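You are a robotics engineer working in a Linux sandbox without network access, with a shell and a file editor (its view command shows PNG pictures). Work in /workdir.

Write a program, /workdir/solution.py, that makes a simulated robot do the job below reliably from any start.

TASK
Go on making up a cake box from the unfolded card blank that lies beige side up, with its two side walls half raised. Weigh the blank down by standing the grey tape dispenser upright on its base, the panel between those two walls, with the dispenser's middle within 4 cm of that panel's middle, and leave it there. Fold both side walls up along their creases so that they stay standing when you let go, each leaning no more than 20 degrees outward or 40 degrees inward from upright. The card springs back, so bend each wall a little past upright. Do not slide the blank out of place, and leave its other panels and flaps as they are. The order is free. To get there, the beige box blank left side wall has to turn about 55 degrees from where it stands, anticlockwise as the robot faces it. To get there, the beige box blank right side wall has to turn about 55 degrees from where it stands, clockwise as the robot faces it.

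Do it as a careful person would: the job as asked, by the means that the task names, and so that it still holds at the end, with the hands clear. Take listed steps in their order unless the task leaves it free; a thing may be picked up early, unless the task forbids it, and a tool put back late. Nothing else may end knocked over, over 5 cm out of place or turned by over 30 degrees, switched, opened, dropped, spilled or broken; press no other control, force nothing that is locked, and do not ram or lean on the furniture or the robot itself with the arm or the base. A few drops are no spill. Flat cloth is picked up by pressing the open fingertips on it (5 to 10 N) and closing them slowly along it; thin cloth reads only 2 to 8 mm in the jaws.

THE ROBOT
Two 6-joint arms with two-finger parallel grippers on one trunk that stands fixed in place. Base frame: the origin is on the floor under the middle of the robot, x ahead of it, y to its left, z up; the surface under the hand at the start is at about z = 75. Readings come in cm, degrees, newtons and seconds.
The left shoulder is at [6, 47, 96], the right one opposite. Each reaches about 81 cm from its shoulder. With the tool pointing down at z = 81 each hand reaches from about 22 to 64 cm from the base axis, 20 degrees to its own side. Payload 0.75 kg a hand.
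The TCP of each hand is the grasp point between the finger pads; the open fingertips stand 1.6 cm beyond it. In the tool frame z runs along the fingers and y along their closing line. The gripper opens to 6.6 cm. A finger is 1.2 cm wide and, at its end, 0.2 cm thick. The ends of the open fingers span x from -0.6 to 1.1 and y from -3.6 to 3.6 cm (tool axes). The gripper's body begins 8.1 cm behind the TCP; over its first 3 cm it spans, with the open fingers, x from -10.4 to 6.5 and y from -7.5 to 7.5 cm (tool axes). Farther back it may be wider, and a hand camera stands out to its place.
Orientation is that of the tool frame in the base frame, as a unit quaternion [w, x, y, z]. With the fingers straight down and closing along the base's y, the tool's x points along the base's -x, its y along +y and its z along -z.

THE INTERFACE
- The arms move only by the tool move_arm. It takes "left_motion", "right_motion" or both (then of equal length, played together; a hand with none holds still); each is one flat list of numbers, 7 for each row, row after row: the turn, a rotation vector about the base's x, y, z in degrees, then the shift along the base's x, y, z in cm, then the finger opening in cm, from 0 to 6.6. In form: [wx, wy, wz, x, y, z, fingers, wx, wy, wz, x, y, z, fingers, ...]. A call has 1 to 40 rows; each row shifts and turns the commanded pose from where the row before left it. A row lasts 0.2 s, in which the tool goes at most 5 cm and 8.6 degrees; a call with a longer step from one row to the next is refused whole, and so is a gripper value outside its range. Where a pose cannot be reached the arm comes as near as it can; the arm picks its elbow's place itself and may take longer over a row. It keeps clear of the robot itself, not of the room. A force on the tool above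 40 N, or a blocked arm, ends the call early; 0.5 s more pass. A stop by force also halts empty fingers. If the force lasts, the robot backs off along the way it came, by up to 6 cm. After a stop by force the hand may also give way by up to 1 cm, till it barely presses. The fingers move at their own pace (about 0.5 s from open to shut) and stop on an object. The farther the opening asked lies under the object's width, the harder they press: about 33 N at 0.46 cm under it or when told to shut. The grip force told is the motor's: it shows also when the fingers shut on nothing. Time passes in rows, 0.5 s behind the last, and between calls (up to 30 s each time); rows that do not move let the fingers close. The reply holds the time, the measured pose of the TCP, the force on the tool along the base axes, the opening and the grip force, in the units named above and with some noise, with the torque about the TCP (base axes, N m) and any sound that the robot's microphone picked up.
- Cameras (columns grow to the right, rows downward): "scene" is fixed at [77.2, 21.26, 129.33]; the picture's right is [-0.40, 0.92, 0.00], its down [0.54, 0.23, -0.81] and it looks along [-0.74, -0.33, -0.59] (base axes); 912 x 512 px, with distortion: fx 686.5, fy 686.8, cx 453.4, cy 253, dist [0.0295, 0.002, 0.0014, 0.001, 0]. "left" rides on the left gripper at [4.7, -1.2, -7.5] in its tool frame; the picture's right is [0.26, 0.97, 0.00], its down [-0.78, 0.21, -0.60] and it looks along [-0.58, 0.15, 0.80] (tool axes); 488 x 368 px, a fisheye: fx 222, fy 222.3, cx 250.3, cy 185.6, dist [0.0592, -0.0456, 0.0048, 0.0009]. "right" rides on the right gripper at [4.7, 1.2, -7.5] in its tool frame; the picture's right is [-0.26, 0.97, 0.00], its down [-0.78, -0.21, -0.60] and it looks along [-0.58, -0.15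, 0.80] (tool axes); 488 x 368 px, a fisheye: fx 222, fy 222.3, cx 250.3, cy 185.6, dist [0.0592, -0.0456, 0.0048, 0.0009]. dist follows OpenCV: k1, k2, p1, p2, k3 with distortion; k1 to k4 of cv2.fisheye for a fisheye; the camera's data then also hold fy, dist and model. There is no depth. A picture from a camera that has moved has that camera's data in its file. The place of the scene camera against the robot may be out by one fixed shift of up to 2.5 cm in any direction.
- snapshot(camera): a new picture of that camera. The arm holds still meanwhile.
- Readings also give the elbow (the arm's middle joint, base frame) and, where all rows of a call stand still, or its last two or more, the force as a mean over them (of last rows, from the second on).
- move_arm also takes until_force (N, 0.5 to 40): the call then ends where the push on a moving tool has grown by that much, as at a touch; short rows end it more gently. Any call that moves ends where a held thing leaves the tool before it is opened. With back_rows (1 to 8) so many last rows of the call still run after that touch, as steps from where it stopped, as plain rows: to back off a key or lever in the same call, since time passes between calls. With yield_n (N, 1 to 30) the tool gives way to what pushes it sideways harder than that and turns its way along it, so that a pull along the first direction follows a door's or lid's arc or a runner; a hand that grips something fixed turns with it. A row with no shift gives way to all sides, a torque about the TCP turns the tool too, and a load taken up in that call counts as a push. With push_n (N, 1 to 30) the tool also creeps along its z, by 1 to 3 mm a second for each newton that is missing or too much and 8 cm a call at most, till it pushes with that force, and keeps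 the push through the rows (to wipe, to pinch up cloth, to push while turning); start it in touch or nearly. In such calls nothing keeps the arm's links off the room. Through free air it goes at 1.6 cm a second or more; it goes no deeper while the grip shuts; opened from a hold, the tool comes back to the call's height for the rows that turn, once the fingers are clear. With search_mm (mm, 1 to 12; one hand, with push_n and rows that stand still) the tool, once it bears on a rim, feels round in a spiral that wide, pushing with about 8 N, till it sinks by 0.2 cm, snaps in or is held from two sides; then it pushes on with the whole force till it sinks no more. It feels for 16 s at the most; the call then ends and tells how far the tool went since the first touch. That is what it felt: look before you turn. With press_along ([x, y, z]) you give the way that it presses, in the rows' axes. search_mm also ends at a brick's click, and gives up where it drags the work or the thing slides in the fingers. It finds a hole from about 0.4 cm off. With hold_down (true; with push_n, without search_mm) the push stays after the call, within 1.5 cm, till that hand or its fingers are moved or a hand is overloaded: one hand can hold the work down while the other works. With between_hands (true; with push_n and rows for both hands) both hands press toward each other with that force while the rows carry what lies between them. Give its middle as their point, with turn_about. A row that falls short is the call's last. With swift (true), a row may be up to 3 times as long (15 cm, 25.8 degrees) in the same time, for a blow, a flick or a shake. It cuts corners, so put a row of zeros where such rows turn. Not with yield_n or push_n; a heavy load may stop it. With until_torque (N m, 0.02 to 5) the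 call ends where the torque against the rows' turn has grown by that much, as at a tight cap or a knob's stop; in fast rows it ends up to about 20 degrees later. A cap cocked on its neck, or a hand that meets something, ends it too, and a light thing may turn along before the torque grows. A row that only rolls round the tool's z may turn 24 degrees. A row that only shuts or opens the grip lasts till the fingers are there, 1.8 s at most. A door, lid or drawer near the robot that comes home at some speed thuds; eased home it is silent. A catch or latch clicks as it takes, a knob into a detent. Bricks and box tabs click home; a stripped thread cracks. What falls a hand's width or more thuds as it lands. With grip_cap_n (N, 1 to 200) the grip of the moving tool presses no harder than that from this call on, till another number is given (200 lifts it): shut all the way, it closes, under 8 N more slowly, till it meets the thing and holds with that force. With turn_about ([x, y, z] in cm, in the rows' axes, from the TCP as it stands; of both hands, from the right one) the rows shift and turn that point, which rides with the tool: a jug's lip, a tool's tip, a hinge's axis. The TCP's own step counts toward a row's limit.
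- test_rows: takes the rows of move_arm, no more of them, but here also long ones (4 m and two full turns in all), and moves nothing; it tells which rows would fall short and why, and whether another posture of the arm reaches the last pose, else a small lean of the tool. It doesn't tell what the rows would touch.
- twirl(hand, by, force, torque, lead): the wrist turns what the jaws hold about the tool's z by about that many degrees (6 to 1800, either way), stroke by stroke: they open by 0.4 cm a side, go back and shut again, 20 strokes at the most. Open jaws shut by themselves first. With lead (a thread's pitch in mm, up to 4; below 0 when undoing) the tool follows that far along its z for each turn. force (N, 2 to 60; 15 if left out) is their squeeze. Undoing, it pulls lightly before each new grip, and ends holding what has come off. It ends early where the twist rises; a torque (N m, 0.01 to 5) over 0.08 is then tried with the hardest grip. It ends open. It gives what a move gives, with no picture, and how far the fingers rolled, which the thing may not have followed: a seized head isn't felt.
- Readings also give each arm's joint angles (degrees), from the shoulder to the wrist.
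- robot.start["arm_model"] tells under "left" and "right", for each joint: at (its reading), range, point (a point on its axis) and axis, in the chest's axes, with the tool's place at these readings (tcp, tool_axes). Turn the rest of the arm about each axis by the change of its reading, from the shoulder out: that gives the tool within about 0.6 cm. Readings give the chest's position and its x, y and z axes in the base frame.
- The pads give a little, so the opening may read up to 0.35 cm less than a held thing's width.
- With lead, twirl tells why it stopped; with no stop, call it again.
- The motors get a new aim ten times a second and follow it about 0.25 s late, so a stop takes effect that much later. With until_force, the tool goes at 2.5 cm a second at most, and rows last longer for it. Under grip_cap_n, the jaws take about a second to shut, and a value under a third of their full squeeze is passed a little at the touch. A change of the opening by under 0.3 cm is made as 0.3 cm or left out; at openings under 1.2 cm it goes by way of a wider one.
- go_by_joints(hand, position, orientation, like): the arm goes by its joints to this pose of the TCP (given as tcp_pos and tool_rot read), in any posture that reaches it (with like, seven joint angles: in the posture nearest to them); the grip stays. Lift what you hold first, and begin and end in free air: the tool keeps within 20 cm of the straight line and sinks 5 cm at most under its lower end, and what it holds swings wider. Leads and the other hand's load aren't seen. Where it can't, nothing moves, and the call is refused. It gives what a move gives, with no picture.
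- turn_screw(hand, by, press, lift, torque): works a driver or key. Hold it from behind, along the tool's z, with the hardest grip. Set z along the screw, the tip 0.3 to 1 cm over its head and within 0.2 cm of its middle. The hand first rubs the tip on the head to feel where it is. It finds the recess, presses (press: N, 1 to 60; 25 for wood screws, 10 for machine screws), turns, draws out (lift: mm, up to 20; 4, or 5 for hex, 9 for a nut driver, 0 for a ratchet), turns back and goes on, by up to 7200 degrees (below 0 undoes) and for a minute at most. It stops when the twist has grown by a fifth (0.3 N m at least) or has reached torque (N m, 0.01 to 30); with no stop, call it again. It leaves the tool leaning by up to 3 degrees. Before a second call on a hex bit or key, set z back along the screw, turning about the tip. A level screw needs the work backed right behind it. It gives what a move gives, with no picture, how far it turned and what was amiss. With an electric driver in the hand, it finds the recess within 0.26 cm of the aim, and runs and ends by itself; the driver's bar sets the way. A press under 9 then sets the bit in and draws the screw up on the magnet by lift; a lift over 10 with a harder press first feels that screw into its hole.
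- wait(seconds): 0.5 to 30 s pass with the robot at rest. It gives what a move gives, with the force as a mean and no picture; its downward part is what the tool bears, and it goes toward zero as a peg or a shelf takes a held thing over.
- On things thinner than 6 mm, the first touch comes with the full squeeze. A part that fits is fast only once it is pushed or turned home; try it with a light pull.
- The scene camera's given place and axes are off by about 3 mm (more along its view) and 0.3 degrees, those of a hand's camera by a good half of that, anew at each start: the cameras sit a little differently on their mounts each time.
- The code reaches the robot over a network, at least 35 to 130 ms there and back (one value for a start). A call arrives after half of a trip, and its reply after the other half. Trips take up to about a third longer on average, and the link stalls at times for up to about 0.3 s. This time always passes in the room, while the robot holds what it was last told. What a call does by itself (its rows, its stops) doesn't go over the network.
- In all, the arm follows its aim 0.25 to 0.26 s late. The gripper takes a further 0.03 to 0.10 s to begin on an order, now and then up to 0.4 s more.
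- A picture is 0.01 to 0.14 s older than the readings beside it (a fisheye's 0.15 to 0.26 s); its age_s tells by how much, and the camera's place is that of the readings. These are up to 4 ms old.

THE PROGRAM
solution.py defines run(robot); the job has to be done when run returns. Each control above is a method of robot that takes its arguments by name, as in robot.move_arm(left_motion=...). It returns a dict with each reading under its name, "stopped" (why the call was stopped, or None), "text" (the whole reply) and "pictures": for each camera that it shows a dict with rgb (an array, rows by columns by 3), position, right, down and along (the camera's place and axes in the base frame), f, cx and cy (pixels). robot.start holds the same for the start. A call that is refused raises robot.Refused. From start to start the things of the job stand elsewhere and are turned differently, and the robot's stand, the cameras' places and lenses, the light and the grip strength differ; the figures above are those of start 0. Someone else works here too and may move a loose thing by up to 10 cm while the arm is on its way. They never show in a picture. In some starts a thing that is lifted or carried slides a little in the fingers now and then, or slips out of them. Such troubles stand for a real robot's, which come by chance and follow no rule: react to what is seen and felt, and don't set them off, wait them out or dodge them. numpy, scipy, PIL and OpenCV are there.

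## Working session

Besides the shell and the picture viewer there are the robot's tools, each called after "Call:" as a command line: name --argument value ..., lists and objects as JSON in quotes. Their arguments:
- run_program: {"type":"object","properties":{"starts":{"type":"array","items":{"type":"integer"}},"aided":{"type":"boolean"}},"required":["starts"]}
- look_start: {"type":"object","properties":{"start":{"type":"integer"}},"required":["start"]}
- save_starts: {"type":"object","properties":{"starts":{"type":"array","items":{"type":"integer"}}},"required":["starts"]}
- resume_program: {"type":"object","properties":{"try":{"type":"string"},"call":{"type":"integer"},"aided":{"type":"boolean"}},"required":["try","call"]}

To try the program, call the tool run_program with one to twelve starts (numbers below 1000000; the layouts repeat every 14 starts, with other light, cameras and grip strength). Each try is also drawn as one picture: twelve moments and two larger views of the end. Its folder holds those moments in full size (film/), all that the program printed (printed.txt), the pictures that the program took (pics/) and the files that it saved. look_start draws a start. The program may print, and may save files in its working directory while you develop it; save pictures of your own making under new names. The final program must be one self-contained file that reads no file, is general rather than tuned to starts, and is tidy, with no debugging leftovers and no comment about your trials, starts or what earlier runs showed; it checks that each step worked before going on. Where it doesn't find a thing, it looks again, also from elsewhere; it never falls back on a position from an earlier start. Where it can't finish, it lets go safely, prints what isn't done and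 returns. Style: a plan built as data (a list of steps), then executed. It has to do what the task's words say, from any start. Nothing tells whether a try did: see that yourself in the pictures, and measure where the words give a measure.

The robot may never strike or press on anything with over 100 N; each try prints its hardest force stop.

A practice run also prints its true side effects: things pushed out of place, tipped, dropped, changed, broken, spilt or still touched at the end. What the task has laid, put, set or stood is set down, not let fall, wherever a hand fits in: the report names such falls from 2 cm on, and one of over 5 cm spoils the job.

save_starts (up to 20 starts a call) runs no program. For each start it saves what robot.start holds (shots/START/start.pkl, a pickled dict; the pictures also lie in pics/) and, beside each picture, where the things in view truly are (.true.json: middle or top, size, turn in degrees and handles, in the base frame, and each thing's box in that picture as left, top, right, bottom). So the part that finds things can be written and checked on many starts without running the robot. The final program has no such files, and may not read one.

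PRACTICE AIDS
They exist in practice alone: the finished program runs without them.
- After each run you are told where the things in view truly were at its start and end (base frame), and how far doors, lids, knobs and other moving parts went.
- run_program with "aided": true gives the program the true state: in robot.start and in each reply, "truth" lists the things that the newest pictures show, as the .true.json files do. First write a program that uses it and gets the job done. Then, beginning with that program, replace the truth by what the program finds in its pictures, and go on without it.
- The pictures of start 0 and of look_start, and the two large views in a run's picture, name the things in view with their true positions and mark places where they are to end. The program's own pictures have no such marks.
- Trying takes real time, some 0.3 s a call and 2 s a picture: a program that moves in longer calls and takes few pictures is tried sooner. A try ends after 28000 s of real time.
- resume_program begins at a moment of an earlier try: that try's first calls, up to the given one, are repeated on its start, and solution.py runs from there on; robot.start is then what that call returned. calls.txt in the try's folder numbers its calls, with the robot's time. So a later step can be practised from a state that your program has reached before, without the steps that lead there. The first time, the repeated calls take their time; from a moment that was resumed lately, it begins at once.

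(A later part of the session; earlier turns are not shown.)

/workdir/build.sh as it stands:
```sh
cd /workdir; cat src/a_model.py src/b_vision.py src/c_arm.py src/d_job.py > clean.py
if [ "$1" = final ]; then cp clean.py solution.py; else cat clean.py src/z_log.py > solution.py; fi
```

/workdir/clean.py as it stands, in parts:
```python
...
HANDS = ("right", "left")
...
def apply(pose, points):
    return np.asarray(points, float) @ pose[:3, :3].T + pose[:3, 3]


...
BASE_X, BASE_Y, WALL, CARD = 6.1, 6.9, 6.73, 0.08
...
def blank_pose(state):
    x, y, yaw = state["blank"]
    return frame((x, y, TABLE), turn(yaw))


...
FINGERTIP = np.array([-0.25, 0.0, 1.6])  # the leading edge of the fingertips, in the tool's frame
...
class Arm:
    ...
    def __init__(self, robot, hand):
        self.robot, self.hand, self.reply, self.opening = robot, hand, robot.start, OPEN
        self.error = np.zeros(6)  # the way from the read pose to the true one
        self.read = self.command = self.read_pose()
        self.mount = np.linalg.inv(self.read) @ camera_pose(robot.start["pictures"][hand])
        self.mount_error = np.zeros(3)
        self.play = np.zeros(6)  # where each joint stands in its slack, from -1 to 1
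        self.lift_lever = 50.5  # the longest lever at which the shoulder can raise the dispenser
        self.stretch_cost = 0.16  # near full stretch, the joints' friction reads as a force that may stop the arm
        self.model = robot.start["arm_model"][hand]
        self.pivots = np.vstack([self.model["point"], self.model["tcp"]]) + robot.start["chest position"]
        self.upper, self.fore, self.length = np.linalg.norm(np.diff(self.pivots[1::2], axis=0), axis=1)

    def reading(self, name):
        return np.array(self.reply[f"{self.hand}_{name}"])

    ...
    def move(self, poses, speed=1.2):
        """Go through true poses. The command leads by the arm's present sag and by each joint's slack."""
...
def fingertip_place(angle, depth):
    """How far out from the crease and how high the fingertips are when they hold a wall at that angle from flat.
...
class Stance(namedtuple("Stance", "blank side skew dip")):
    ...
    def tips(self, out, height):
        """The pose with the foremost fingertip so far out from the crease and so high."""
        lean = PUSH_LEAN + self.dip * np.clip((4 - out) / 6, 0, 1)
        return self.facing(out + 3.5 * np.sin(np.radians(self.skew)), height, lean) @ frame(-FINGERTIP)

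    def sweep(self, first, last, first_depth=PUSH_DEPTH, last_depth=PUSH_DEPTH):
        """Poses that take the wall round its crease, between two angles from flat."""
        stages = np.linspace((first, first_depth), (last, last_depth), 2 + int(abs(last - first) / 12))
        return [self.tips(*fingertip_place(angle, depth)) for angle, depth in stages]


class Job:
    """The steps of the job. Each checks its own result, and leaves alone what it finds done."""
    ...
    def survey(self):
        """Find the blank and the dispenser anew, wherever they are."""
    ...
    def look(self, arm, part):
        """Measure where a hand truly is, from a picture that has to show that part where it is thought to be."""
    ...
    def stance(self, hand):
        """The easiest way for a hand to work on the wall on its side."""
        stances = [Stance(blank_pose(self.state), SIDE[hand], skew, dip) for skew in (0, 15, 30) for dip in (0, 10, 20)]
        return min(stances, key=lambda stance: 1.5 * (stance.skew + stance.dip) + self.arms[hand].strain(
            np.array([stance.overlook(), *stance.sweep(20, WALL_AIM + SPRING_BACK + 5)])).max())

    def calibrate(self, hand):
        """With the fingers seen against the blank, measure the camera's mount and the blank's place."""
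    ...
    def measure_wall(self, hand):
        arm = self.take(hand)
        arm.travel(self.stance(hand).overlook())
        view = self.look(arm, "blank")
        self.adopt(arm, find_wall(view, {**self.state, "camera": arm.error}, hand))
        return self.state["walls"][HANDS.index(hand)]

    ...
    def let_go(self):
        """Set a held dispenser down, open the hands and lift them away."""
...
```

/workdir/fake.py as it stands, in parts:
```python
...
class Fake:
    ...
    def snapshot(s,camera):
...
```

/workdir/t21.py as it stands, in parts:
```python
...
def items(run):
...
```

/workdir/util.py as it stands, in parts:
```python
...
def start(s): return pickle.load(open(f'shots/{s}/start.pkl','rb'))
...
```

View /workdir/runs/026_start67/film/06_97s.png

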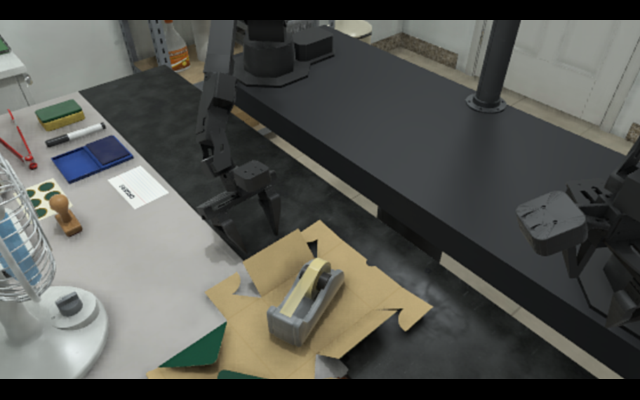

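```bash
cd /workdir && sh build.sh && cat show.sh
```

```text
sed -e 's/stopped in row \([0-9]*\) ([a-z]* hand): the force on the tool passed.*/STOP\1/' -e 's/array//g' runs/$1/out.txt | awk -v a=$2 -v b=$3 '$1>=a && $1<=b' | awk '{if($2=="miss"){ $1=""; printf "%s",$0} else printf "\n%s",$0}' | tr -s ' ' | cut -c1-190; echo
```

Call:
run_program --starts '[67,64]' --aided true

```text
start 67: the program ran to its end; ended at 142 s after 68 calls; force stops 0; side effects: none; picture: runs/027_start67/film.png
truly, at the start (base frame, cm): tape dispenser middle [38.4, -17.0, 78.6], turned 136.0 degrees; beige box blank middle [40.6, 12.9, 75.0], turned 90.0 degrees; beige box blank left side wall middle [40.6, 3.6, 77.4], turned to 44.9 degrees (shut 90.0, open 0.0); beige box blank right side wall middle [40.6, 22.2, 77.4], turned to 44.9 degrees (shut 90.0, open 0.0); beige box blank left front hook flap middle [30.7, 2.5, 76.2], turned to 6.5 degrees (shut 90.0, open 0.0); beige box blank front wall middle [31.2, 12.9, 75.7], turned to 11.5 degrees (shut 90.0, open 0.0); top green box blank tuck flap middle [54.8, 36.3, 75.8], turned to -0.1 degrees (shut 90.0, open 0.0); green box blank tuck flap middle [54.5, 37.0, 75.4], turned to 0.0 degrees (shut 90.0, open 0.0); green box blank tuck flap middle [55.1, 37.6, 75.6], turned to -0.0 degrees (shut 90.0, open 0.0); beige box blank right front hook flap middle [30.8, 23.3, 76.4], turned to 10.5 degrees (shut 90.0, open 0.0); green box blank tuck flap middle [55.2, 39.6, 75.2], turned to 0.0 degrees (shut 90.0, open 0.0); beige box blank left back hook flap middle [50.6, 2.5, 75.4], turned to 5.6 degrees (shut 90.0, open 0.0); beige box blank right back hook flap middle [50.6, 23.3, 75.6], turned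 to 8.6 degrees (shut 90.0, open 0.0); top green box blank lid middle [61.8, 36.4, 75.8], turned to 0.0 degrees (shut 90.0, open 0.0); top green box blank left dust flap middle [62.0, 27.5, 75.8], turned to 0.0 degrees (shut 90.0, open 0.0); beige box blank back wall middle [50.0, 12.9, 75.0], turned to -0.0 degrees (shut 90.0, open 0.0)
truly, at the end (base frame, cm): tape dispenser middle [42.1, 12.4, 78.7], turned -160.0 degrees; beige box blank middle [40.9, 12.6, 75.0], turned 90.0 degrees; beige box blank left side wall middle [40.9, 6.1, 78.4], turned to 97.2 degrees (shut 90.0, open 0.0); beige box blank right side wall middle [40.8, 19.4, 78.4], turned to 92.8 degrees (shut 90.0, open 0.0); beige box blank right front hook flap middle [30.8, 23.0, 75.9], turned to 10.7 degrees (shut 90.0, open 0.0); ink pad middle [49.9, -50.5, 75.7], turned -90.0 degrees; order card middle [50.0, -35.0, 75.0], turned -88.0 degrees; green box blank tuck flap middle [54.5, 37.0, 75.4], turned to 0.0 degrees (shut 90.0, open 0.0); green box blank tuck flap middle [54.6, 37.1, 75.3], turned to 0.0 degrees (shut 90.0, open 0.0); top green box blank tuck flap middle [54.8, 36.3, 75.8], turned to -0.1 degrees (shut 90.0, open 0.0); green box blank tuck flap middle [54.8, 36.3, 75.7], turned to -0.1 degrees (shut 90.0, open 0.0); beige box blank right back hook flap middle [50.8, 23.1, 75.6], turned to 8.7 degrees (shut 90.0, open 0.0); ink pad lid middle [57.1, -50.5, 75.2], turned to 180.0 degrees (shut 0.0, open 180.0); marker pen middle [53.0, -62.0, 75.9], turned -2.0 degrees; beige box blank front wall middle [31.4, 12.6, 75.2], turned to 3.5 degrees (shut 90.0, open 0.0); top green box blank lid middle [61.8, 36.4, 75.8], turned to 0.0 degrees (shut 90.0, open 0.0)
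truly, parts that move: beige box blank left side wall turns from 90 (shut) to 0 (open) degrees: 44.9 at the start, 44.5 to 113.9 on the way, 97.2 at the end; beige box blank right side wall turns from 90 (shut) to 0 (open) degrees: 44.9 at the start, 44.7 to 109.5 on the way, 92.8 at the end; beige box blank left front hook flap turns from 90 (shut) to 0 (open) degrees: 6.5 at the start, 6.5 to 6.7 on the way, 6.7 at the end; beige box blank front wall turns from 90 (shut) to 0 (open) degrees: 11.5 at the start, 1.8 to 11.5 on the way, 3.5 at the end; top green box blank tuck flap turns from 90 (shut) to 0 (open) degrees: -0.1 at the start, -0.1 to -0.1 on the way, -0.1 at the end; green box blank tuck flap turns from 90 (shut) to 0 (open) degrees: 0 at the start, 0 to 0 on the way, 0 at the end; green box blank tuck flap turns from 90 (shut) to 0 (open) degrees: -0 at the start, -0 to -0 on the way, -0 at the end; beige box blank right front hook flap turns from 90 (shut) to 0 (open) degrees: 10.5 at the start, 10.5 to 10.7 on the way, 10.7 at the end
Done: the dispenser stands on the base and both side walls are up.

start 64: the program ran to its end; ended at 160 s after 81 calls; force stops 1, the hardest at 40 N; side effects: none; picture: runs/027_start64/film.png
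truly, at the start (base frame, cm): tape dispenser middle [42.4, -21.9, 78.6], turned 51.0 degrees; beige box blank middle [47.3, 4.1, 75.0], turned 90.0 degrees; beige box blank left side wall middle [47.3, -5.2, 77.4], turned to 44.9 degrees (shut 90.0, open 0.0); beige box blank right side wall middle [47.3, 13.4, 77.4], turned to 44.9 degrees (shut 90.0, open 0.0); beige box blank left front hook flap middle [37.4, -6.3, 76.2], turned to 6.5 degrees (shut 90.0, open 0.0); beige box blank right front hook flap middle [37.5, 14.5, 76.4], turned to 10.5 degrees (shut 90.0, open 0.0); beige box blank front wall middle [37.9, 4.1, 75.7], turned to 11.5 degrees (shut 90.0, open 0.0); beige box blank left back hook flap middle [57.3, -6.3, 75.4], turned to 5.6 degrees (shut 90.0, open 0.0); beige box blank right back hook flap middle [57.3, 14.5, 75.6], turned to 8.6 degrees (shut 90.0, open 0.0); order card middle [55.0, -40.0, 75.0], turned -88.0 degrees; beige box blank back wall middle [56.7, 4.1, 75.0], turned to -0.0 degrees (shut 90.0, open 0.0); top green box blank tuck flap middle [59.8, 31.3, 75.8], turned to -0.1 degrees (shut 90.0, open 0.0); green box blank tuck flap middle [59.5, 31.9, 75.4], turned to 0.0 degrees (shut 90.0, open 0.0); green box blank tuck flap middle [60.1, 32.6, 75.6], turned to -0.0 degrees (shut 90.0, open 0.0); green box blank tuck flap middle [60.2, 34.6, 75.2], turned to 0.0 degrees (shut 90.0, open 0.0); beige box blank left dust flap middle [66.1, -0.6, 75.7], turned to 163.6 degrees (shut 90.0, open 0.0)
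truly, at the end (base frame, cm): tape dispenser middle [49.2, 3.4, 78.7], turned 7.0 degrees; beige box blank middle [47.5, 3.9, 75.0], turned 90.0 degrees; beige box blank left side wall middle [47.5, -2.8, 78.4], turned to 94.2 degrees (shut 90.0, open 0.0); beige box blank right side wall middle [47.6, 10.5, 78.4], turned to 95.5 degrees (shut 90.0, open 0.0); order card middle [55.0, -40.0, 75.0], turned -88.0 degrees; ink pad middle [54.9, -55.5, 75.7], turned -90.0 degrees; beige box blank right front hook flap middle [37.7, 14.3, 76.4], turned to 10.6 degrees (shut 90.0, open 0.0); green box blank tuck flap middle [60.2, 34.6, 75.2], turned to 0.0 degrees (shut 90.0, open 0.0); green box blank tuck flap middle [59.5, 31.9, 75.4], turned to 0.0 degrees (shut 90.0, open 0.0); green box blank tuck flap middle [59.6, 32.1, 75.3], turned to 0.0 degrees (shut 90.0, open 0.0); green box blank tuck flap middle [60.1, 32.6, 75.6], turned to -0.0 degrees (shut 90.0, open 0.0); top green box blank tuck flap middle [59.8, 31.3, 75.8], turned to -0.1 degrees (shut 90.0, open 0.0); green box blank tuck flap middle [59.8, 31.3, 75.7], turned to -0.1 degrees (shut 90.0, open 0.0); ink pad lid middle [62.1, -55.5, 75.2], turned to 180.0 degrees (shut 0.0, open 180.0); marker pen middle [58.0, -67.0, 75.9], turned -2.0 degrees; green box blank right dust flap middle [66.3, 41.0, 75.4], turned to -0.0 degrees (shut 90.0, open 0.0)
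truly, parts that move: beige box blank left side wall turns from 90 (shut) to 0 (open) degrees: 44.9 at the start, 44.5 to 110.7 on the way, 94.2 at the end; beige box blank right side wall turns from 90 (shut) to 0 (open) degrees: 44.9 at the start, 44.7 to 112.2 on the way, 95.5 at the end; beige box blank left front hook flap turns from 90 (shut) to 0 (open) degrees: 6.5 at the start, 6.5 to 6.7 on the way, 6.7 at the end; beige box blank right front hook flap turns from 90 (shut) to 0 (open) degrees: 10.5 at the start, 10.5 to 10.7 on the way, 10.6 at the end; beige box blank front wall turns from 90 (shut) to 0 (open) degrees: 11.5 at the start, 9.9 to 11.5 on the way, 10.4 at the end; beige box blank left back hook flap turns from 90 (shut) to 0 (open) degrees: 5.6 at the start, 5.6 to 5.7 on the way, 5.7 at the end; beige box blank right back hook flap turns from 90 (shut) to 0 (open) degrees: 8.6 at the start, 8.6 to 8.7 on the way, 8.7 at the end; beige box blank back wall turns from 90 (shut) to 0 (open) degrees: -0 at the start, -0 to -0 on the way, 0 at the end
fold up the side wall on the robot's left: the left arm was stopped in row 16 (left hand): the force on the tool passed its limit at 40 N (the readings are from after the stop); the commanded pose is now the measured one
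Done: the dispenser stands on the base and both side walls are up.
```

```bash
cd /workdir && sh show.sh 027_start64 42 80; echo; sh show.sh 027_start67 43 66; python3 - <<'EOF'
import pickle,numpy as np
np.set_printoptions(precision=2,suppress=True,linewidth=200)
L=pickle.load(open('runs/027_start64/log.pkl','rb'))
for i,(n,k,x) in enumerate(L):
    if x.get('stopped'):
        print(i,x['text'][:900]); print(np.array(list(k.values())[0]).reshape(-1,7))
EOF
```

```text
42 mv r 65.8 [47.84, 3.25, 82.3] F9 -8.8 w 6.61 miss [ 0.08 0.32 0.18 0. 0.09 -0.42] span 56.0
43 mv r 68.2 [43.77, -1.71, 90.21] F22 -2.2 w 6.61 miss [ 0. -0.11 -0.02 0.05 0.1 0.58] span 50.8
44 true [49.1, 3.4, 78.7] 7.0 0
44 look r [-2.55 -0.63 0.42 0.23 0.24 -0.57] [(160, 0.98), (31, 0.97), (47, 1.0), (85, 0.9)] rel [-5.65 -4.65 14.65] fr [10.51]
45 mv r 74.9 [47.05, -10.72, 90.2] F5 4.9 w 6.61 miss [ 0.43 1.79 -0.14 -0.13 0.1 0.13] span 51.7
46 true [49.1, 3.4, 78.7] 7.0 0
46 look r [-2.42 0.49 0.99 -0.19 0.47 -0.36] [(174, 0.97), (28, 1.0), (43, 0.98), (63, 0.91)] rel [ -3.87 -13.89 14.82] fr [12.15]
46 wall ('right',) 45.0
46 push_wall ('right', np.float64(45.0), 113.0)
47 mv r 77.8 [47.6, -12.71, 83.56] F7 6.0 w 6.61 miss [ 0.56 -0.46 0.35 -0.01 -0.03 0.04] span 46.8
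48 true [49.1, 3.4, 78.7] 7.0 0
48 look r [-1.4 0.67 2.03 -0.47 0.76 -0.38] [(104, 0.95), (2, 0.67), (26, 1.0), (56, 0.84)] rel [ -3.85 -15.44 8.11] fr [10.88]
49 mv r 80.1 [47.6, -12.94, 78.68] F6 5.9 w 6.61 miss [ 0.04 -0.16 -0.1 -0.29 -0.27 0.17] span 46.6
50 mv r 85.4 [48.04, -5.41, 81.18] F17 4.3 w 6.61 miss [-0.46 0.23 0.23 0.14 0.03 -0.21] span 50.3
51 mv r 87.4 [48.0, -2.69, 80.97] F13 5.7 w 6.61 miss [ 0.08 -0.31 0.04 0.1 -0. 0. ] span 50.9
52 mv r 90.3 [47.82, -11.33, 82.71] F19 -8.5 w 6.61 miss [ 0.44 0.57 0.03 -0.07 0.14 0.16] span 47.8
53 mv r 92.3 [48.06, -11.29, 89.41] F9 -8.8 w 6.61 miss [-0.07 -0.28 0.08 0.24 0.04 0.03] span 48.8
54 mv r 93.7 [47.86, -11.2, 90.24] F19 -1.2 w 6.61 miss [-0.04 -0.23 -0.04 -0.03 0.14 0.36] span 51.4
55 true [49.1, 3.6, 78.7] 7.0 0
55 look r [-2.14 0.53 0.89 -0.26 0.28 -0.43] [(166, 0.98), (9, 0.75), (43, 0.98), (57, 0.93)] rel [ -3.48 -14.55 14.74] fr [10.92]
55 wall ('right',) 95.0
56 mv r 99.1 [28.14, -44.41, 98.33] F11 0.3 w 6.61 miss [ 1.13 -1.44 -0.6 -0.12 -0.13 0.9 ] span 31.0
57 mv l 102.9 [47.4, 19.67, 88.49] F22 -1.5 w 6.61 miss [ 0.95 1.66 0.43 -0.1 0.31 -1.07] span 50.4
58 true [49.1, 3.6, 78.7] 7.0 0
58 look l [ 0.22 -3.25 -1.43 -0.25 -0.37 -0.1 ] [(116, 0.96), (35, 0.92), (26, 1.0), (71, 0.77)] rel [ 0.11 15.65 13.41] fr [11.14]
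58 wall ('left',) 45.0
58 push_wall ('left', np.float64(45.0), 113.0)
59 mv l 105.6 [47.57, 21.28, 83.41] F7 5.8 w 6.61 miss [-0.17 0.05 -0.61 -0.14 0.08 0.15] span 44.8
60 true [49.1, 3.6, 78.7] 7.0 0
60 look l [ 1.46 -3.05 -0.9 -0.27 -0.02 -0.3 ] [(74, 0.96), (34, 0.94), (2, 0.25), (50, 0.93)] rel [ 0.08 17.7 8.08] fr [10.85]
61 mv l 107.8 [47.31, 20.6, 78.34] F6 6.1 w 6.61 miss [ 0.29 0.39 0.15 -0.42 0.04 -0.09] span 44.6
62 mv l 111.5 [48.03, 15.03, 80.2] F2 1.5 w 6.61 STOP16
63 mv l 113.7 [48.16, 15.02, 88.84] F8 -8.0 w 6.61 miss [ 0.16 0.76 0.28 0.13 -0.01 -0.46] span 48.3
64 true [49.2, 3.4, 78.7] 7.0 0
64 survey {'walls': ([95., 45.]), 'blank': ([47.61, 4.09, -0. ]), 'tip': ([0.]), 'front': ([11.5]), 'dispenser': ([49.2 , 3.68, 75. , 7.18, 0.08, -0.04])}
64 cal ('left',) [-0.01 -0.18 0.26] [ 1.46 -3.05 -0.9 -0.27 -0.02 -0.3 ] [47.61 4.09 -0. ]
64 cal ('right',) [-0.28 -0.04 0.26] [-2.14 0.53 0.89 -0.26 0.28 -0.43] [47.61 4.09 -0. ]
65 mv l 122.2 [28.31, 43.99, 98.48] F11 0.3 w 6.61 miss [ 0.47 -1. -0.45 0.04 -0.03 1.18] span 32.3
66 mv r 127.0 [47.67, -11.62, 88.34] F15 1.8 w 6.61 miss [-2.06 2.22 0.19 -0.21 -0.53 -1.59] span 51.7
67 true [49.2, 3.4, 78.7] 7.0 0
67 look r [-2.31 0.38 1.11 -0.07 0.21 -0.42] [(143, 0.97), (8, 0.73), (42, 1.0), (53, 0.88)] rel [ -3.6 -14.78 12.88] fr [10.88]
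67 wall ('right',) 95.0
68 mv r 132.3 [28.33, -43.54, 98.78] F12 1.5 w 6.61 miss [ 1.92 -2.04 -0.12 0.26 0.67 1.36] span 31.3
69 mv l 136.1 [47.99, 19.15, 88.65] F21 -1.1 w 6.61 miss [-0.53 0.85 0.48 0.11 0.14 -1.15] span 50.4
70 true [49.2, 3.4, 78.7] 7.0 0
70 look l [ 0.04 -3.43 -1.08 -0.19 -0.32 -0.15] [(124, 0.95), (36, 0.92), (29, 1.0), (62, 0.85)] rel [ 0.32 15.37 13.48] fr [10.01]
70 wall ('left',) 45.0
70 push_wall ('left', np.float64(45.0), 113.0)
71 mv l 138.6 [47.55, 20.86, 83.38] F6 5.6 w 6.61 miss [-0.13 0.09 0.11 -0.26 -0.08 0.06] span 44.9
72 true [49.2, 3.4, 78.7] 7.0 0
72 look l [ 1.36 -3.03 -0.71 -0.2 -0.04 -0.28] [(72, 0.94), (34, 0.94), (9, 1.0), (55, 0.9)] rel [-0.17 17.48 8.06] fr [10.92]
73 mv l 140.9 [47.53, 20.42, 78.44] F6 5.3 w 6.61 miss [ 0.41 -0.07 0.07 -0.28 0.07 0.03] span 44.8
74 mv l 145.7 [47.89, 13.13, 81.26] F10 -0.8 w 6.61 miss [-0.25 -0.16 -0.26 0.08 0.11 -0.14] span 48.0
75 mv l 148.0 [47.86, 10.28, 80.96] F17 5.2 w 6.61 miss [ 0.18 -0.04 -0.12 0.05 0.1 -0.12] span 49.4
76 mv l 151.0 [47.85, 19.1, 82.42] F18 -8.0 w 6.61 miss [-0.27 0.23 0.47 0.04 -0.05 -0.03] span 45.5
77 mv l 152.9 [48.14, 19.02, 89.43] F9 -8.7 w 6.61 miss [ 0.08 0.08 -0.02 0.29 -0.08 0.15] span 46.7
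78 mv l 154.7 [47.81, 18.98, 89.77] F19 -1.9 w 6.61 miss [ 0.05 -0.41 -0.66 -0. -0.05 -0.01] span 50.5
79 true [49.2, 3.4, 78.7] 7.0 0
79 look l [-0.23 -3.32 -1.04 -0.25 -0.34 -0.11] [(154, 0.97), (35, 0.95), (1, 0.14), (75, 0.93)] rel [-0.1 15.2 14.6] fr [10.39]
79 wall ('left',) 95.0
80 mv l 159.6 [28.11, 43.96, 97.83] F12 0.6 w 6.61 miss [ 0.8 -0.4 -0.23 -0.14 -0.38 0.72] span 32.0



43 true [42.1, 12.3, 78.7] -160.0 0
43 look r [ 0.1 -2.02 -0.92 -0.56 1.14 -0.02] [(135, 0.99), (25, 1.0), (46, 0.98), (74, 0.84)] rel [ 6.3 5.15 14.65] fr [5.01]
44 mv r 87.8 [41.32, -3.15, 89.96] F18 -0.3 w 6.59 miss [-0.1 1.75 -0.37 0.1 0.03 0.44] span 53.1
45 true [42.1, 12.3, 78.7] -160.0 0
45 look r [-2.86 -1.35 -1.84 -0.56 0.73 -0.38] [(145, 0.96), (29, 1.0), (46, 0.96), (73, 0.92)] rel [ 5.83 14.11 14.57] fr [5.81]
45 wall ('right',) 45.0
45 push_wall ('right', np.float64(45.0), 113.0)
46 mv r 90.7 [40.98, -4.57, 84.06] F13 -3.2 w 6.59 miss [ 0.35 -0.31 0.52 -0.23 -0.18 0.52] span 46.9
47 true [42.1, 12.3, 78.7] -160.0 0
47 look r [-2.4 -0.07 -0.21 -0.94 0.68 -0.66] [(112, 0.97), (1, 0.14), (30, 0.97), (43, 0.93)] rel [ 6.83 15.29 8.41] fr [4.25]
48 mv r 93.4 [41.03, -4.51, 78.05] F13 5.5 w 6.59 miss [-0.56 0.94 0.07 -0.57 -0.48 -0.75] span 46.8
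49 mv r 99.0 [42.04, 3.42, 81.51] F17 5.3 w 6.59 miss [-0.08 -0.56 -0.05 0.44 0.23 -0.17] span 51.5
50 mv r 101.0 [41.71, 6.02, 81.21] F18 6.4 w 6.59 miss [ 0.2 -0.34 0.01 0.12 0.07 -0.04] span 52.4
51 mv r 104.0 [41.47, -2.79, 83.1] F17 -7.2 w 6.59 miss [ 0.03 0.35 0.06 -0.13 0.04 0.27] span 48.0
52 mv r 105.8 [41.85, -2.62, 89.56] F10 -9.6 w 6.59 miss [-0.33 -0.07 0.23 0.38 0.17 -0.1 ] span 49.3
53 mv r 107.1 [41.54, -2.8, 90.18] F17 -0.1 w 6.59 miss [ 0.68 0.06 -0.53 -0.06 -0.09 0.02] span 51.9
54 true [42.1, 12.4, 78.7] -160.0 0
54 look r [-2.12 -1.08 -1.37 -0.54 0.58 -0.49] [(165, 0.97), (8, 0.42), (46, 0.96), (50, 0.86)] rel [ 5.47 13.88 14.68] fr [4.58]
54 wall ('right',) 97.5
55 mv r 112.8 [28.49, -44.46, 98.85] F9 -1.0 w 6.59 miss [ 1.55 -1.54 -0.34 -0.05 0.12 1.36] span 31.9
56 mv l 116.3 [40.54, 27.89, 88.58] F17 -1.8 w 6.59 miss [ 0.32 1.42 0.38 -0.15 0. -0.73] span 41.3
57 true [42.1, 12.4, 78.7] -160.0 0
57 look l [-2.23 -3.83 -1.24 -0.28 -0.43 0.1 ] [(130, 0.96), (38, 0.86), (29, 0.97), (64, 0.83)] rel [ -3.38 -14.66 13.67] fr [3.83]
57 wall ('left',) 45.0
57 push_wall ('left', np.float64(45.0), 113.0)
58 mv l 119.4 [40.86, 29.83, 83.37] F7 5.9 w 6.59 miss [-0.17 -0.09 -0.4 -0.06 0.01 0.3 ] span 36.5
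59 true [42.1, 12.4, 78.7] -160.0 0
59 look l [ 0.37 -4.09 0.37 0.16 0.45 0.01] [(74, 0.99), (36, 0.77), (13, 0.87), (48, 0.8)] rel [ -5.04 -17.13 8.35] fr [4.08]
60 mv l 121.8 [40.31, 28.67, 77.96] F5 5.2 w 6.59 miss [ 0.18 0.17 0.12 -0.17 0.03 -0.16] span 36.3
61 mv l 126.0 [40.44, 21.48, 80.78] F9 -7.1 w 6.59 miss [ 0.28 0.06 -0.52 -0.05 0.17 -0.33] span 38.5
62 mv l 128.4 [40.72, 18.61, 80.88] F14 4.4 w 6.59 miss [-0.17 -0.34 0.09 0.23 0.14 0.09] span 39.6
63 mv l 131.2 [40.45, 27.18, 82.22] F16 -8.2 w 6.59 miss [-0.19 0.63 0.47 -0.03 -0.26 0.06] span 36.8
64 mv l 133.2 [40.58, 27.24, 89.04] F10 -10.1 w 6.59 miss [ 0.26 -0.46 -0.1 0.13 0.06 0.05] span 37.9
65 mv l 134.7 [40.62, 27.21, 89.89] F10 -6.5 w 6.59 miss [-0.21 -0.64 -0.27 0.14 -0.1 0.4 ] span 41.2
66 true [42.1, 12.4, 78.7] -160.0 0
66 look l [-2.63 -3.52 -1.19 -0.13 -0.26 0.09] [(176, 0.98), (41, 0.91), (3, 0.5), (64, 0.84)] rel [ -3.74 -14.11 14.96] fr [3.33]
66 wall ('left',) 92.5

62 clock: 111.5
left_tcp_pos: [48.03, 15.03, 80.2]
left_tool_rot: [0.206, 0.666, 0.678, -0.234]
left_contact_force: [1.2, 0.1, 1.5]
left_torque: [0.06, 0.18, -0.2]
left_gripper_width: 6.61
left_finger_force: 0.1
left_joint angles: [25.3, 40.0, 0.0, 88.9, 48.4, 47.1, -96.5]
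left_elbow: [27.61, 36.8, 115.11]
right_tcp_pos: [27.98, -44.43, 98.32]
right_tool_rot: [0.023, -0.245, 0.969, 0.024]
right_contact_force: [1.4, -0.2, 0.3]
right_torque: [0.05, 0.05, 0.03]
right_gripper_width: 6.61
right_finger_force: 0.0
right_joint angles: [3.8, -25.8, 0.0, 130.0, 3.3, 73.8, -25.5]
right_elbow: [-1.7, -47.51, 125.6]
left joints allow a turn about the tool's z of: [80.0, -270.0]
chest position: [-0.01, -0.01, 95.99]
chest axes: [[1.0, 0.0, 0.0], [0.0, 1.0, 0.0], [0.0, 0.0, 1.0]]
stops so far: 1, the hardest at 40 N
stopped in row 16 (left hand): the force on the tool passed its limit at 40 N (the reading
[[-0.26 -0.76 -0.01  0.49 -0.17  0.34  6.6 ]
 [-0.04 -0.06 -0.02  0.07 -0.64  0.01  6.6 ]
 [-0.04 -0.06 -0.02  0.07 -0.64  0.01  6.6 ]
 [-0.04 -0.06 -0.02  0.07 -0.64  0.01  6.6 ]
 [-0.04 -0.06 -0.02  0.07 -0.64  0.01  6.6 ]
 [-0.04 -0.06 -0.02  0.07 -0.64  0.01  6.6 ]
 [-0.04 -0.06 -0.02  0.07 -0.64  0.01  6.6 ]
 [-0.24 -0.52 -0.17  0.13 -0.07  0.59  6.6 ]
 [-0.24 -0.52 -0.17  0.13 -0.07  0.59  6.6 ]
 [-0.24 -0.52 -0.17  0.13 -0.07  0.59  6.6 ]
 [-0.01  0.    0.   -0.01 -0.39  0.54  6.6 ]
 [-0.01  0.    0.   -0.01 -0.39  0.54  6.6 ]
 [-0.01  0.    0.   -0.01 -0.47  0.46  6.6 ]
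 [-0.01  0.    0.   -0.01 -0.47  0.46  6.6 ]
 [-0.01  0.    0.   -0.01 -0.47  0.33  6.6 ]
 [-0.01  0.    0.   -0.01 -0.47  0.33  6.6 ]
 [ 0.22  0.44  0.   -0.12  0.06 -0.45  6.6 ]
 [ 0.22  0.44  0.   -0.12  0.06 -0.45  6.6 ]
 [ 0.    0.    0.   -0.   -0.43  0.2   6.6 ]
 [ 0.    0.    0.   -0.   -0.43  0.2   6.6 ]
 [ 0.    0.    0.    0.    0.    0.    6.6 ]]
```

```bash
cd /workdir && for d in runs/*/; do n=$(basename $d); if grep -q "was stopped" $d/printed.txt 2>/dev/null; then echo "$n: $(grep 'was stopped' $d/printed.txt | cut -c1-100 | tr '\n' '|')"; fi; done; for d in runs/*/; do echo -n "$(basename $d):$(grep -c PUSH_CLIMB $d/solution.py) "; done; echo; grep -n -A22 "^SPRING_BACK" src_v015/d_job.py; grep -n -A14 "def sweep" src_v015/d_job.py;  grep -n -A14 "def push_wall" src_v015/d_job.py
```

```text
007_start1: fold up the side wall on the robot's right: the right arm was stopped: stopped in row 8 (right hand)|fold up the side wall on the robot's right: the right arm was stopped: stopped in row 9 (right hand)|fold up the side wall on the robot's right: the right arm was stopped: stopped in row 3 (right hand)|let go: the right arm was stopped: stopped in row 4 (right hand): the force on the tool passed its l|
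009_start4: stand the dispenser on the base: the left arm was stopped: stopped in row 4 (left hand): the force o|stand the dispenser on the base: the left arm was stopped: stopped in row 3 (left hand): the force o|stand the dispenser on the base: the left arm was stopped: stopped in row 3 (left hand): the force o|stand the dispenser on the base: the left arm was stopped: stopped in row 3 (left hand): the force o|stand the dispenser on the base: the left arm was stopped: stopped in row 3 (left hand): the force o|stand the dispenser on the base: the left arm was stopped: stopped in row 3 (left hand): the force o|stand the dispenser on the base: the left arm was stopped: stopped in row 4 (left hand): the force o|
009_start6: stand the dispenser on the base: the right arm was stopped: stopped in row 2 (right hand): the force|stand the dispenser on the base: the right arm was stopped: stopped in row 3 (right hand): the force|stand the dispenser on the base: the right arm was stopped: stopped in row 3 (right hand): the force|stand the dispenser on the base: the right arm was stopped: stopped in row 2 (right hand): the force|stand the dispenser on the base: the right arm was stopped: stopped in row 3 (right hand): the force|stand the dispenser on the base: the right arm was stopped: stopped in row 2 (right hand): the force|stand the dispenser on the base: the right arm was stopped: stopped in row 3 (right hand): the force|let go: the right arm was stopped: stopped in row 2 (right hand): the force on the tool passed its l|
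015_start43: stand the dispenser on the base: the left arm was stopped in row 6 (left hand): the held thing left |
015_start51: stand the dispenser on the base: the right arm was stopped in row 8 (right hand): the held thing lef|
020_start59: fold up the side wall on the robot's left: the left arm was stopped in row 17 (left hand): the force|
020_start61: stand the dispenser on the base: the left arm was stopped in row 5 (left hand): the held thing left |
020_start62: stand the dispenser on the base: the left arm was stopped in row 4 (left hand): the force on the too|
026_start64: fold up the side wall on the robot's right: the right arm was stopped in row 20 (right hand): the fo|
026_start65: fold up the side wall on the robot's right: the right arm was stopped in row 16 (right hand): the fo|
026_start67: fold up the side wall on the robot's right: the right arm was stopped in row 18 (right hand): the fo|
027_start64: fold up the side wall on the robot's left: the left arm was stopped in row 16 (left hand): the force|
002_start2:0 003_start10:0 004_start10:0 006_start4:0 007_start1:0 008_start4:0 008_start6:0 008_start7:0 009_start4:0 009_start6:0 010_start3:0 010_start8:0 011_start11:0 011_start3:0 012_start11:0 012_start3:0 013_start14:0 013_start15:0 013_start16:0 013_start19:0 014_start44:0 014_start45:0 014_start50:0 014_start53:0 015_start43:0 015_start46:0 015_start48:0 015_start49:0 015_start51:0 015_start52:0 015_start54:0 015_start55:0 016_start50:0 016_start55:0 017_start50:0 017_start55:0 018_start50:0 018_start55:0 019_start50:4 020_start56:4 020_start57:4 020_start58:4 020_start59:4 020_start60:4 020_start61:4 020_start62:4 021_start61:0 022_start61:0 023_start61:0 024_start59:4 024_start61:4 024_start62:4 025_start59:0 026_start63:4 026_start64:4 026_start65:4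 026_start66:4 026_start67:4 026_start68:4 026_start69:4 027_start64:4 027_start67:4 
153:SPRING_BACK = 17.0
154-WALL_AIM, WALL_LEAST, WALL_MOST = 96.0, 80.0, 122.0
155-PUSH_RADIUS, PUSH_LEAN = 5.0, 35.0
156-STANDING = (0.3, 0.3, 0.08, 1.5, 0.3, 0.3)  # doubt about the pose of a dispenser that stands where it was seen
157-SEARCH_PLACES = ((33, -32), (47, -28), (46, -14), (30, -14), (36, -1), (40, 12), (36, 28))
158-
159-
160-class Stance(namedtuple("Stance", "blank side skew dip")):
161-    """A hand facing a side wall from outside: turned by skew toward the lid, and leaning by dip more to reach far."""
162-
163-    def facing(self, out, height, lean):
164-        return self.blank @ tool_pose((0, self.side * (BASE_Y + out), height), self.side * (self.skew - 90), lean)
165-
166-    def overlook(self, out=8.0):
167-        return self.facing(out, 14.5, 12 + self.dip)
168-
169-    def tips(self, out, height):
170-        """The pose with the foremost fingertip so far out from the crease and so high."""
171-        lean = PUSH_LEAN + self.dip * np.clip((PUSH_RADIUS - 1 - out) / 6, 0, 1)
172-        return self.facing(out + 3.5 * np.sin(np.radians(self.skew)), height, lean) @ frame(-FINGERTIP)
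173-
174-    def sweep(self, first, last):
175-        """Poses that take the fingertips round the crease, between two angles from flat."""
174:    def sweep(self, first, last):
175-        """Poses that take the fingertips round the crease, between two angles from flat."""
176-        angles = np.radians(np.linspace(first, last, 2 + int(abs(last - first) / 12)))
177-        return [self.tips(PUSH_RADIUS * np.cos(angle), PUSH_RADIUS * np.sin(angle)) for angle in angles]
178-
179-
180-class Job:
181-    """The steps of the job. Each checks its own result, and leaves alone what it finds done."""
182-
183-    def __init__(self, robot):
184-        self.scene = SceneCamera(robot)
185-        self.arms = {hand: Arm(robot, hand) for hand in HANDS}
186-        self.state = {"walls": np.array([45.0, 45.0])}
187-        self.calibrated = set()
188-        self.home = None  # where the blank lay at first
405:    def push_wall(self, hand, angle, bend):
406-        """Slip the fingertips under a wall, sweep it round its crease to bend, and let it spring back."""
407-        arm, stance = self.arms[hand], self.stance(hand)
408-        entry = np.clip(angle - 14, 9, 60)
409-        arm.move([stance.tips(8.5, 7)], speed=2.5)
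410-        self.look(arm, "blank")
411-        arm.move([stance.tips(8.2, PUSH_RADIUS * np.sin(np.radians(entry)))])
412-        arm.move(stance.sweep(entry, 80), speed=0.7)
413-        arm.move(stance.sweep(80, bend)[1:], speed=0.7)
414-        self.state["walls"][HANDS.index(hand)] = bend - SPRING_BACK
415-        arm.move(stance.sweep(bend, 70)[1:] + [stance.tips(7, 6)])
416-
417-    def fold(self, hand):
418-        angle = self.measure_wall(hand)
419-        if not self.seated():
```

```bash
cd /workdir && cat > sweep_test.py <<'EOF'


def run(robot):
    np.set_printoptions(precision=2,suppress=True,linewidth=200)
    out=open('out.txt','w'); rng=np.random.default_rng(1)
    job=Job(robot); job.let_go(); job.survey(); job.calibrate('left'); job.calibrate('right')
    tally=Counter()
    for hand in HANDS:
        job.measure_wall(hand); arm, stance = job.arms[hand], job.stance(hand)
        def where():
            p=apply(np.linalg.inv(blank_pose(job.state))@arm.pose,FINGERTIP); o,h=abs(p[1])-BASE_Y,p[2]
            b=o*.4226+h*.9063; d=-b+np.sqrt(b*b+WALL**2-o*o-h*h)
            return np.array([o,h,d,np.degrees(np.arctan2(h+.9063*d,o+.4226*d))])
        for rep in range(8):
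            for k,depth in enumerate((1.4,1.7,2.0,2.3,2.6,2.9)):
                arm.move([stance.tips(8.5,7)],2.5)
                if k%3==0:
                    try: job.look(arm,'blank')
                    except Trouble as e: print(e,file=out)
                d=depth+rng.uniform(-.15,.15)
                arm.move([stance.tips(8.2, fingertip_place(37, d)[1])])
                s=''
                try: arm.move(stance.sweep(37,64,d,d-0.38),0.7)
                except Trouble as e: s=str(e)[:40]; tally[depth]+=1
                print(hand,depth,round(d,2),where(),arm.reading('contact_force'),arm.error,s,file=out,flush=True)
                try: arm.move([stance.tips(7,4)])
                except Trouble as e: print('back',str(e)[:40],file=out)
    print(tally)
EOF
sh build.sh final; cat clean.py sweep_test.py > solution.py
```

```text
(no output)
```

Call:
resume_program --try "027_start64" --call 45

```text
start 64: the program crashed; ended at 75 s after 0 calls; force stops 0; side effects: none; picture: runs/028_start64/film.png
truly, at the start (base frame, cm): tape dispenser middle [42.4, -21.9, 78.6], turned 51.0 degrees; beige box blank middle [47.3, 4.1, 75.0], turned 90.0 degrees; beige box blank left side wall middle [47.3, -5.2, 77.4], turned to 44.9 degrees (shut 90.0, open 0.0); beige box blank right side wall middle [47.3, 13.4, 77.4], turned to 44.9 degrees (shut 90.0, open 0.0); beige box blank left front hook flap middle [37.4, -6.3, 76.2], turned to 6.5 degrees (shut 90.0, open 0.0); beige box blank right front hook flap middle [37.5, 14.5, 76.4], turned to 10.5 degrees (shut 90.0, open 0.0); beige box blank front wall middle [37.9, 4.1, 75.7], turned to 11.5 degrees (shut 90.0, open 0.0); beige box blank left back hook flap middle [57.3, -6.3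, 75.4], turned to 5.6 degrees (shut 90.0, open 0.0); beige box blank right back hook flap middle [57.3, 14.5, 75.6], turned to 8.6 degrees (shut 90.0, open 0.0); order card middle [55.0, -40.0, 75.0], turned -88.0 degrees; beige box blank back wall middle [56.7, 4.1, 75.0], turned to -0.0 degrees (shut 90.0, open 0.0); top green box blank tuck flap middle [59.8, 31.3, 75.8], turned to -0.1 degrees (shut 90.0, open 0.0); green box blank tuck flap middle [59.5, 31.9, 75.4], turned to 0.0 degrees (shut 90.0, open 0.0); green box blank tuck flap middle [60.1, 32.6, 75.6], turned to -0.0 degrees (shut 90.0, open 0.0); green box blank tuck flap middle [60.2, 34.6, 75.2], turned to 0.0 degrees (shut 90.0, open 0.0); beige box blank left dust flap middle [66.1, -0.6, 75.7], turned to 163.6 degrees (shut 90.0, open 0.0)
truly, at the end (base frame, cm): tape dispenser middle [49.1, 3.4, 78.7], turned 7.0 degrees; beige box blank middle [47.5, 3.9, 75.0], turned 90.0 degrees; beige box blank left side wall middle [47.5, -5.4, 77.4], turned to 44.6 degrees (shut 90.0, open 0.0); beige box blank right side wall middle [47.4, 13.2, 77.4], turned to 44.8 degrees (shut 90.0, open 0.0); beige box blank left front hook flap middle [37.6, -6.5, 76.1], turned to 6.7 degrees (shut 90.0, open 0.0); beige box blank left back hook flap middle [57.6, -6.5, 75.4], turned to 5.7 degrees (shut 90.0, open 0.0); beige box blank front wall middle [38.1, 3.9, 75.6], turned to 10.3 degrees (shut 90.0, open 0.0); beige box blank back wall middle [56.9, 4.0, 75.0], turned to 0.0 degrees (shut 90.0, open 0.0); beige box blank left dust flap middle [66.3, -0.7, 75.7], turned to 163.3 degrees (shut 90.0, open 0.0); beige box blank lid middle [66.3, 4.0, 75.0], turned to -0.0 degrees (shut 90.0, open 0.0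); beige box blank right front hook flap middle [37.6, 14.3, 76.4], turned to 10.7 degrees (shut 90.0, open 0.0); beige box blank right back hook flap middle [57.5, 14.4, 75.6], turned to 8.6 degrees (shut 90.0, open 0.0); beige box blank right dust flap middle [66.3, 8.7, 75.7], turned to 163.3 degrees (shut 90.0, open 0.0); desk fan speed dial middle [76.5, -14.0, 79.7], turned to 0.0 degrees (shut 0.0, open 120.0); beige box blank tuck flap middle [73.2, 4.0, 75.5], turned to 26.0 degrees (shut 90.0, open 0.0); order card middle [55.0, -40.0, 75.0], turned -88.0 degrees
truly, parts that move: beige box blank left side wall turns from 90 (shut) to 0 (open) degrees: 44.9 at the start, 44.5 to 44.9 on the way, 44.6 at the end; beige box blank right side wall turns from 90 (shut) to 0 (open) degrees: 44.9 at the start, 44.8 to 44.9 on the way, 44.8 at the end; beige box blank left front hook flap turns from 90 (shut) to 0 (open) degrees: 6.5 at the start, 6.5 to 6.7 on the way, 6.7 at the end; beige box blank right front hook flap turns from 90 (shut) to 0 (open) degrees: 10.5 at the start, 10.5 to 10.7 on the way, 10.7 at the end; beige box blank front wall turns from 90 (shut) to 0 (open) degrees: 11.5 at the start, 9.9 to 11.5 on the way, 10.3 at the end; beige box blank left back hook flap turns from 90 (shut) to 0 (open) degrees: 5.6 at the start, 5.6 to 5.7 on the way, 5.7 at the end; beige box blank right back hook flap turns from 90 (shut) to 0 (open) degrees: 8.6 at the start, 8.6 to 8.6 on the way, 8.6 at the end; beige box blank back wall turns from 90 (shut) to 0 (open) degrees: -0 at the start, -0 to -0 on the way, 0 at the end
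Traceback (most recent call last):
  File "solution.py", line 1340, in run
    job=Job(robot); job.let_go(); job.survey(); job.calibrate('left'); job.calibrate('right')
  File "solution.py", line 1004, in __init__
    self.arms = {hand: Arm(robot, hand) for hand in HANDS}
                       ~~~^^^^^^^^^^^^^
  File "solution.py", line 642, in __init__
    self.mount = np.linalg.inv(self.read) @ camera_pose(robot.start["pictures"][hand])
                                                        ~~~~~~~~~~~~~~~~~~~~~~~^^^^^^
KeyError: 'right'
```

```bash
cd /workdir && python3 - <<'EOF'
import pickle,numpy as np
L=pickle.load(open('runs/027_start64/log.pkl','rb'))
m={h:{k:np.array(v).tolist() for k,v in L[0][2]['arm_model'][h].items()} for h in ('left','right')}
s=open('sweep_test.py').read()
s=s.replace("    job=Job(robot);","    robot.start['pictures']={h:robot.snapshot(camera=h)['pictures'][h] for h in HANDS}\n    robot.start.setdefault('arm_model',%r)\n    job=Job(robot);"%m)
open('sweep_test.py','w').write(s)
EOF
cat clean.py sweep_test.py > solution.py
```

```text
(no output)
```

Call:
resume_program --try "027_start64" --call 45

```text
start 64: the program ran to its end; ended at 1000 s after 433 calls; force stops 0; side effects: none; picture: runs/029_start64/film.png
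truly, at the start (base frame, cm): tape dispenser middle [42.4, -21.9, 78.6], turned 51.0 degrees; beige box blank middle [47.3, 4.1, 75.0], turned 90.0 degrees; beige box blank left side wall middle [47.3, -5.2, 77.4], turned to 44.9 degrees (shut 90.0, open 0.0); beige box blank right side wall middle [47.3, 13.4, 77.4], turned to 44.9 degrees (shut 90.0, open 0.0); beige box blank left front hook flap middle [37.4, -6.3, 76.2], turned to 6.5 degrees (shut 90.0, open 0.0); beige box blank right front hook flap middle [37.5, 14.5, 76.4], turned to 10.5 degrees (shut 90.0, open 0.0); beige box blank front wall middle [37.9, 4.1, 75.7], turned to 11.5 degrees (shut 90.0, open 0.0); beige box blank left back hook flap middle [57.3, -6.3, 75.4], turned to 5.6 degrees (shut 90.0, open 0.0); beige box blank right back hook flap middle [57.3, 14.5, 75.6], turned to 8.6 degrees (shut 90.0, open 0.0); order card middle [55.0, -40.0, 75.0], turned -88.0 degrees; beige box blank back wall middle [56.7, 4.1, 75.0], turned to -0.0 degrees (shut 90.0, open 0.0); top green box blank tuck flap middle [59.8, 31.3, 75.8], turned to -0.1 degrees (shut 90.0, open 0.0); green box blank tuck flap middle [59.5, 31.9, 75.4], turned to 0.0 degrees (shut 90.0, open 0.0); green box blank tuck flap middle [60.1, 32.6, 75.6], turned to -0.0 degrees (shut 90.0, open 0.0); green box blank tuck flap middle [60.2, 34.6, 75.2], turned to 0.0 degrees (shut 90.0, open 0.0); beige box blank left dust flap middle [66.1, -0.6, 75.7], turned to 163.6 degrees (shut 90.0, open 0.0)
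truly, at the end (base frame, cm): tape dispenser middle [49.1, 3.9, 78.7], turned 7.0 degrees; beige box blank middle [47.4, 4.4, 75.0], turned 90.0 degrees; beige box blank left side wall middle [47.5, -4.7, 77.6], turned to 50.6 degrees (shut 90.0, open 0.0); beige box blank right side wall middle [47.4, 13.4, 77.7], turned to 51.0 degrees (shut 90.0, open 0.0); beige box blank right front hook flap middle [37.5, 14.7, 76.4], turned to 10.6 degrees (shut 90.0, open 0.0); beige box blank right back hook flap middle [57.4, 14.9, 75.6], turned to 8.6 degrees (shut 90.0, open 0.0); top green box blank tuck flap middle [59.8, 31.3, 75.8], turned to -0.1 degrees (shut 90.0, open 0.0); green box blank tuck flap middle [59.8, 31.3, 75.7], turned to -0.1 degrees (shut 90.0, open 0.0); green box blank tuck flap middle [59.5, 31.9, 75.4], turned to 0.0 degrees (shut 90.0, open 0.0); green box blank tuck flap middle [59.6, 32.1, 75.3], turned to 0.0 degrees (shut 90.0, open 0.0); green box blank tuck flap middle [59.6, 32.2, 75.4], turned to 0.0 degrees (shut 90.0, open 0.0); beige box blank front wall middle [38.1, 4.3, 75.7], turned to 11.2 degrees (shut 90.0, open 0.0); beige box blank back wall middle [56.9, 4.5, 75.0], turned to 0.0 degrees (shut 90.0, open 0.0); green box blank tuck flap middle [60.1, 32.6, 75.6], turned to -0.0 degrees (shut 90.0, open 0.0); green box blank tuck flap middle [60.1, 32.6, 75.5], turned to -0.0 degrees (shut 90.0, open 0.0); green box blank tuck flap middle [60.2, 34.6, 75.2], turned to 0.0 degrees (shut 90.0, open 0.0)
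truly, parts that move: beige box blank left side wall turns from 90 (shut) to 0 (open) degrees: 44.9 at the start, 44.6 to 67.8 on the way, 50.6 at the end; beige box blank right side wall turns from 90 (shut) to 0 (open) degrees: 44.9 at the start, 44.6 to 68.1 on the way, 51 at the end; beige box blank left front hook flap turns from 90 (shut) to 0 (open) degrees: 6.5 at the start, 6.5 to 6.7 on the way, 6.6 at the end; beige box blank right front hook flap turns from 90 (shut) to 0 (open) degrees: 10.5 at the start, 10.5 to 10.7 on the way, 10.6 at the end; beige box blank front wall turns from 90 (shut) to 0 (open) degrees: 11.5 at the start, 10.3 to 11.5 on the way, 11.2 at the end; beige box blank left back hook flap turns from 90 (shut) to 0 (open) degrees: 5.6 at the start, 5.6 to 5.7 on the way, 5.7 at the end; beige box blank right back hook flap turns from 90 (shut) to 0 (open) degrees: 8.6 at the start, 8.6 to 8.7 on the way, 8.6 at the end; beige box blank back wall turns from 90 (shut) to 0 (open) degrees: -0 at the start, -0 to -0 on the way, 0 at the end
Counter()
```

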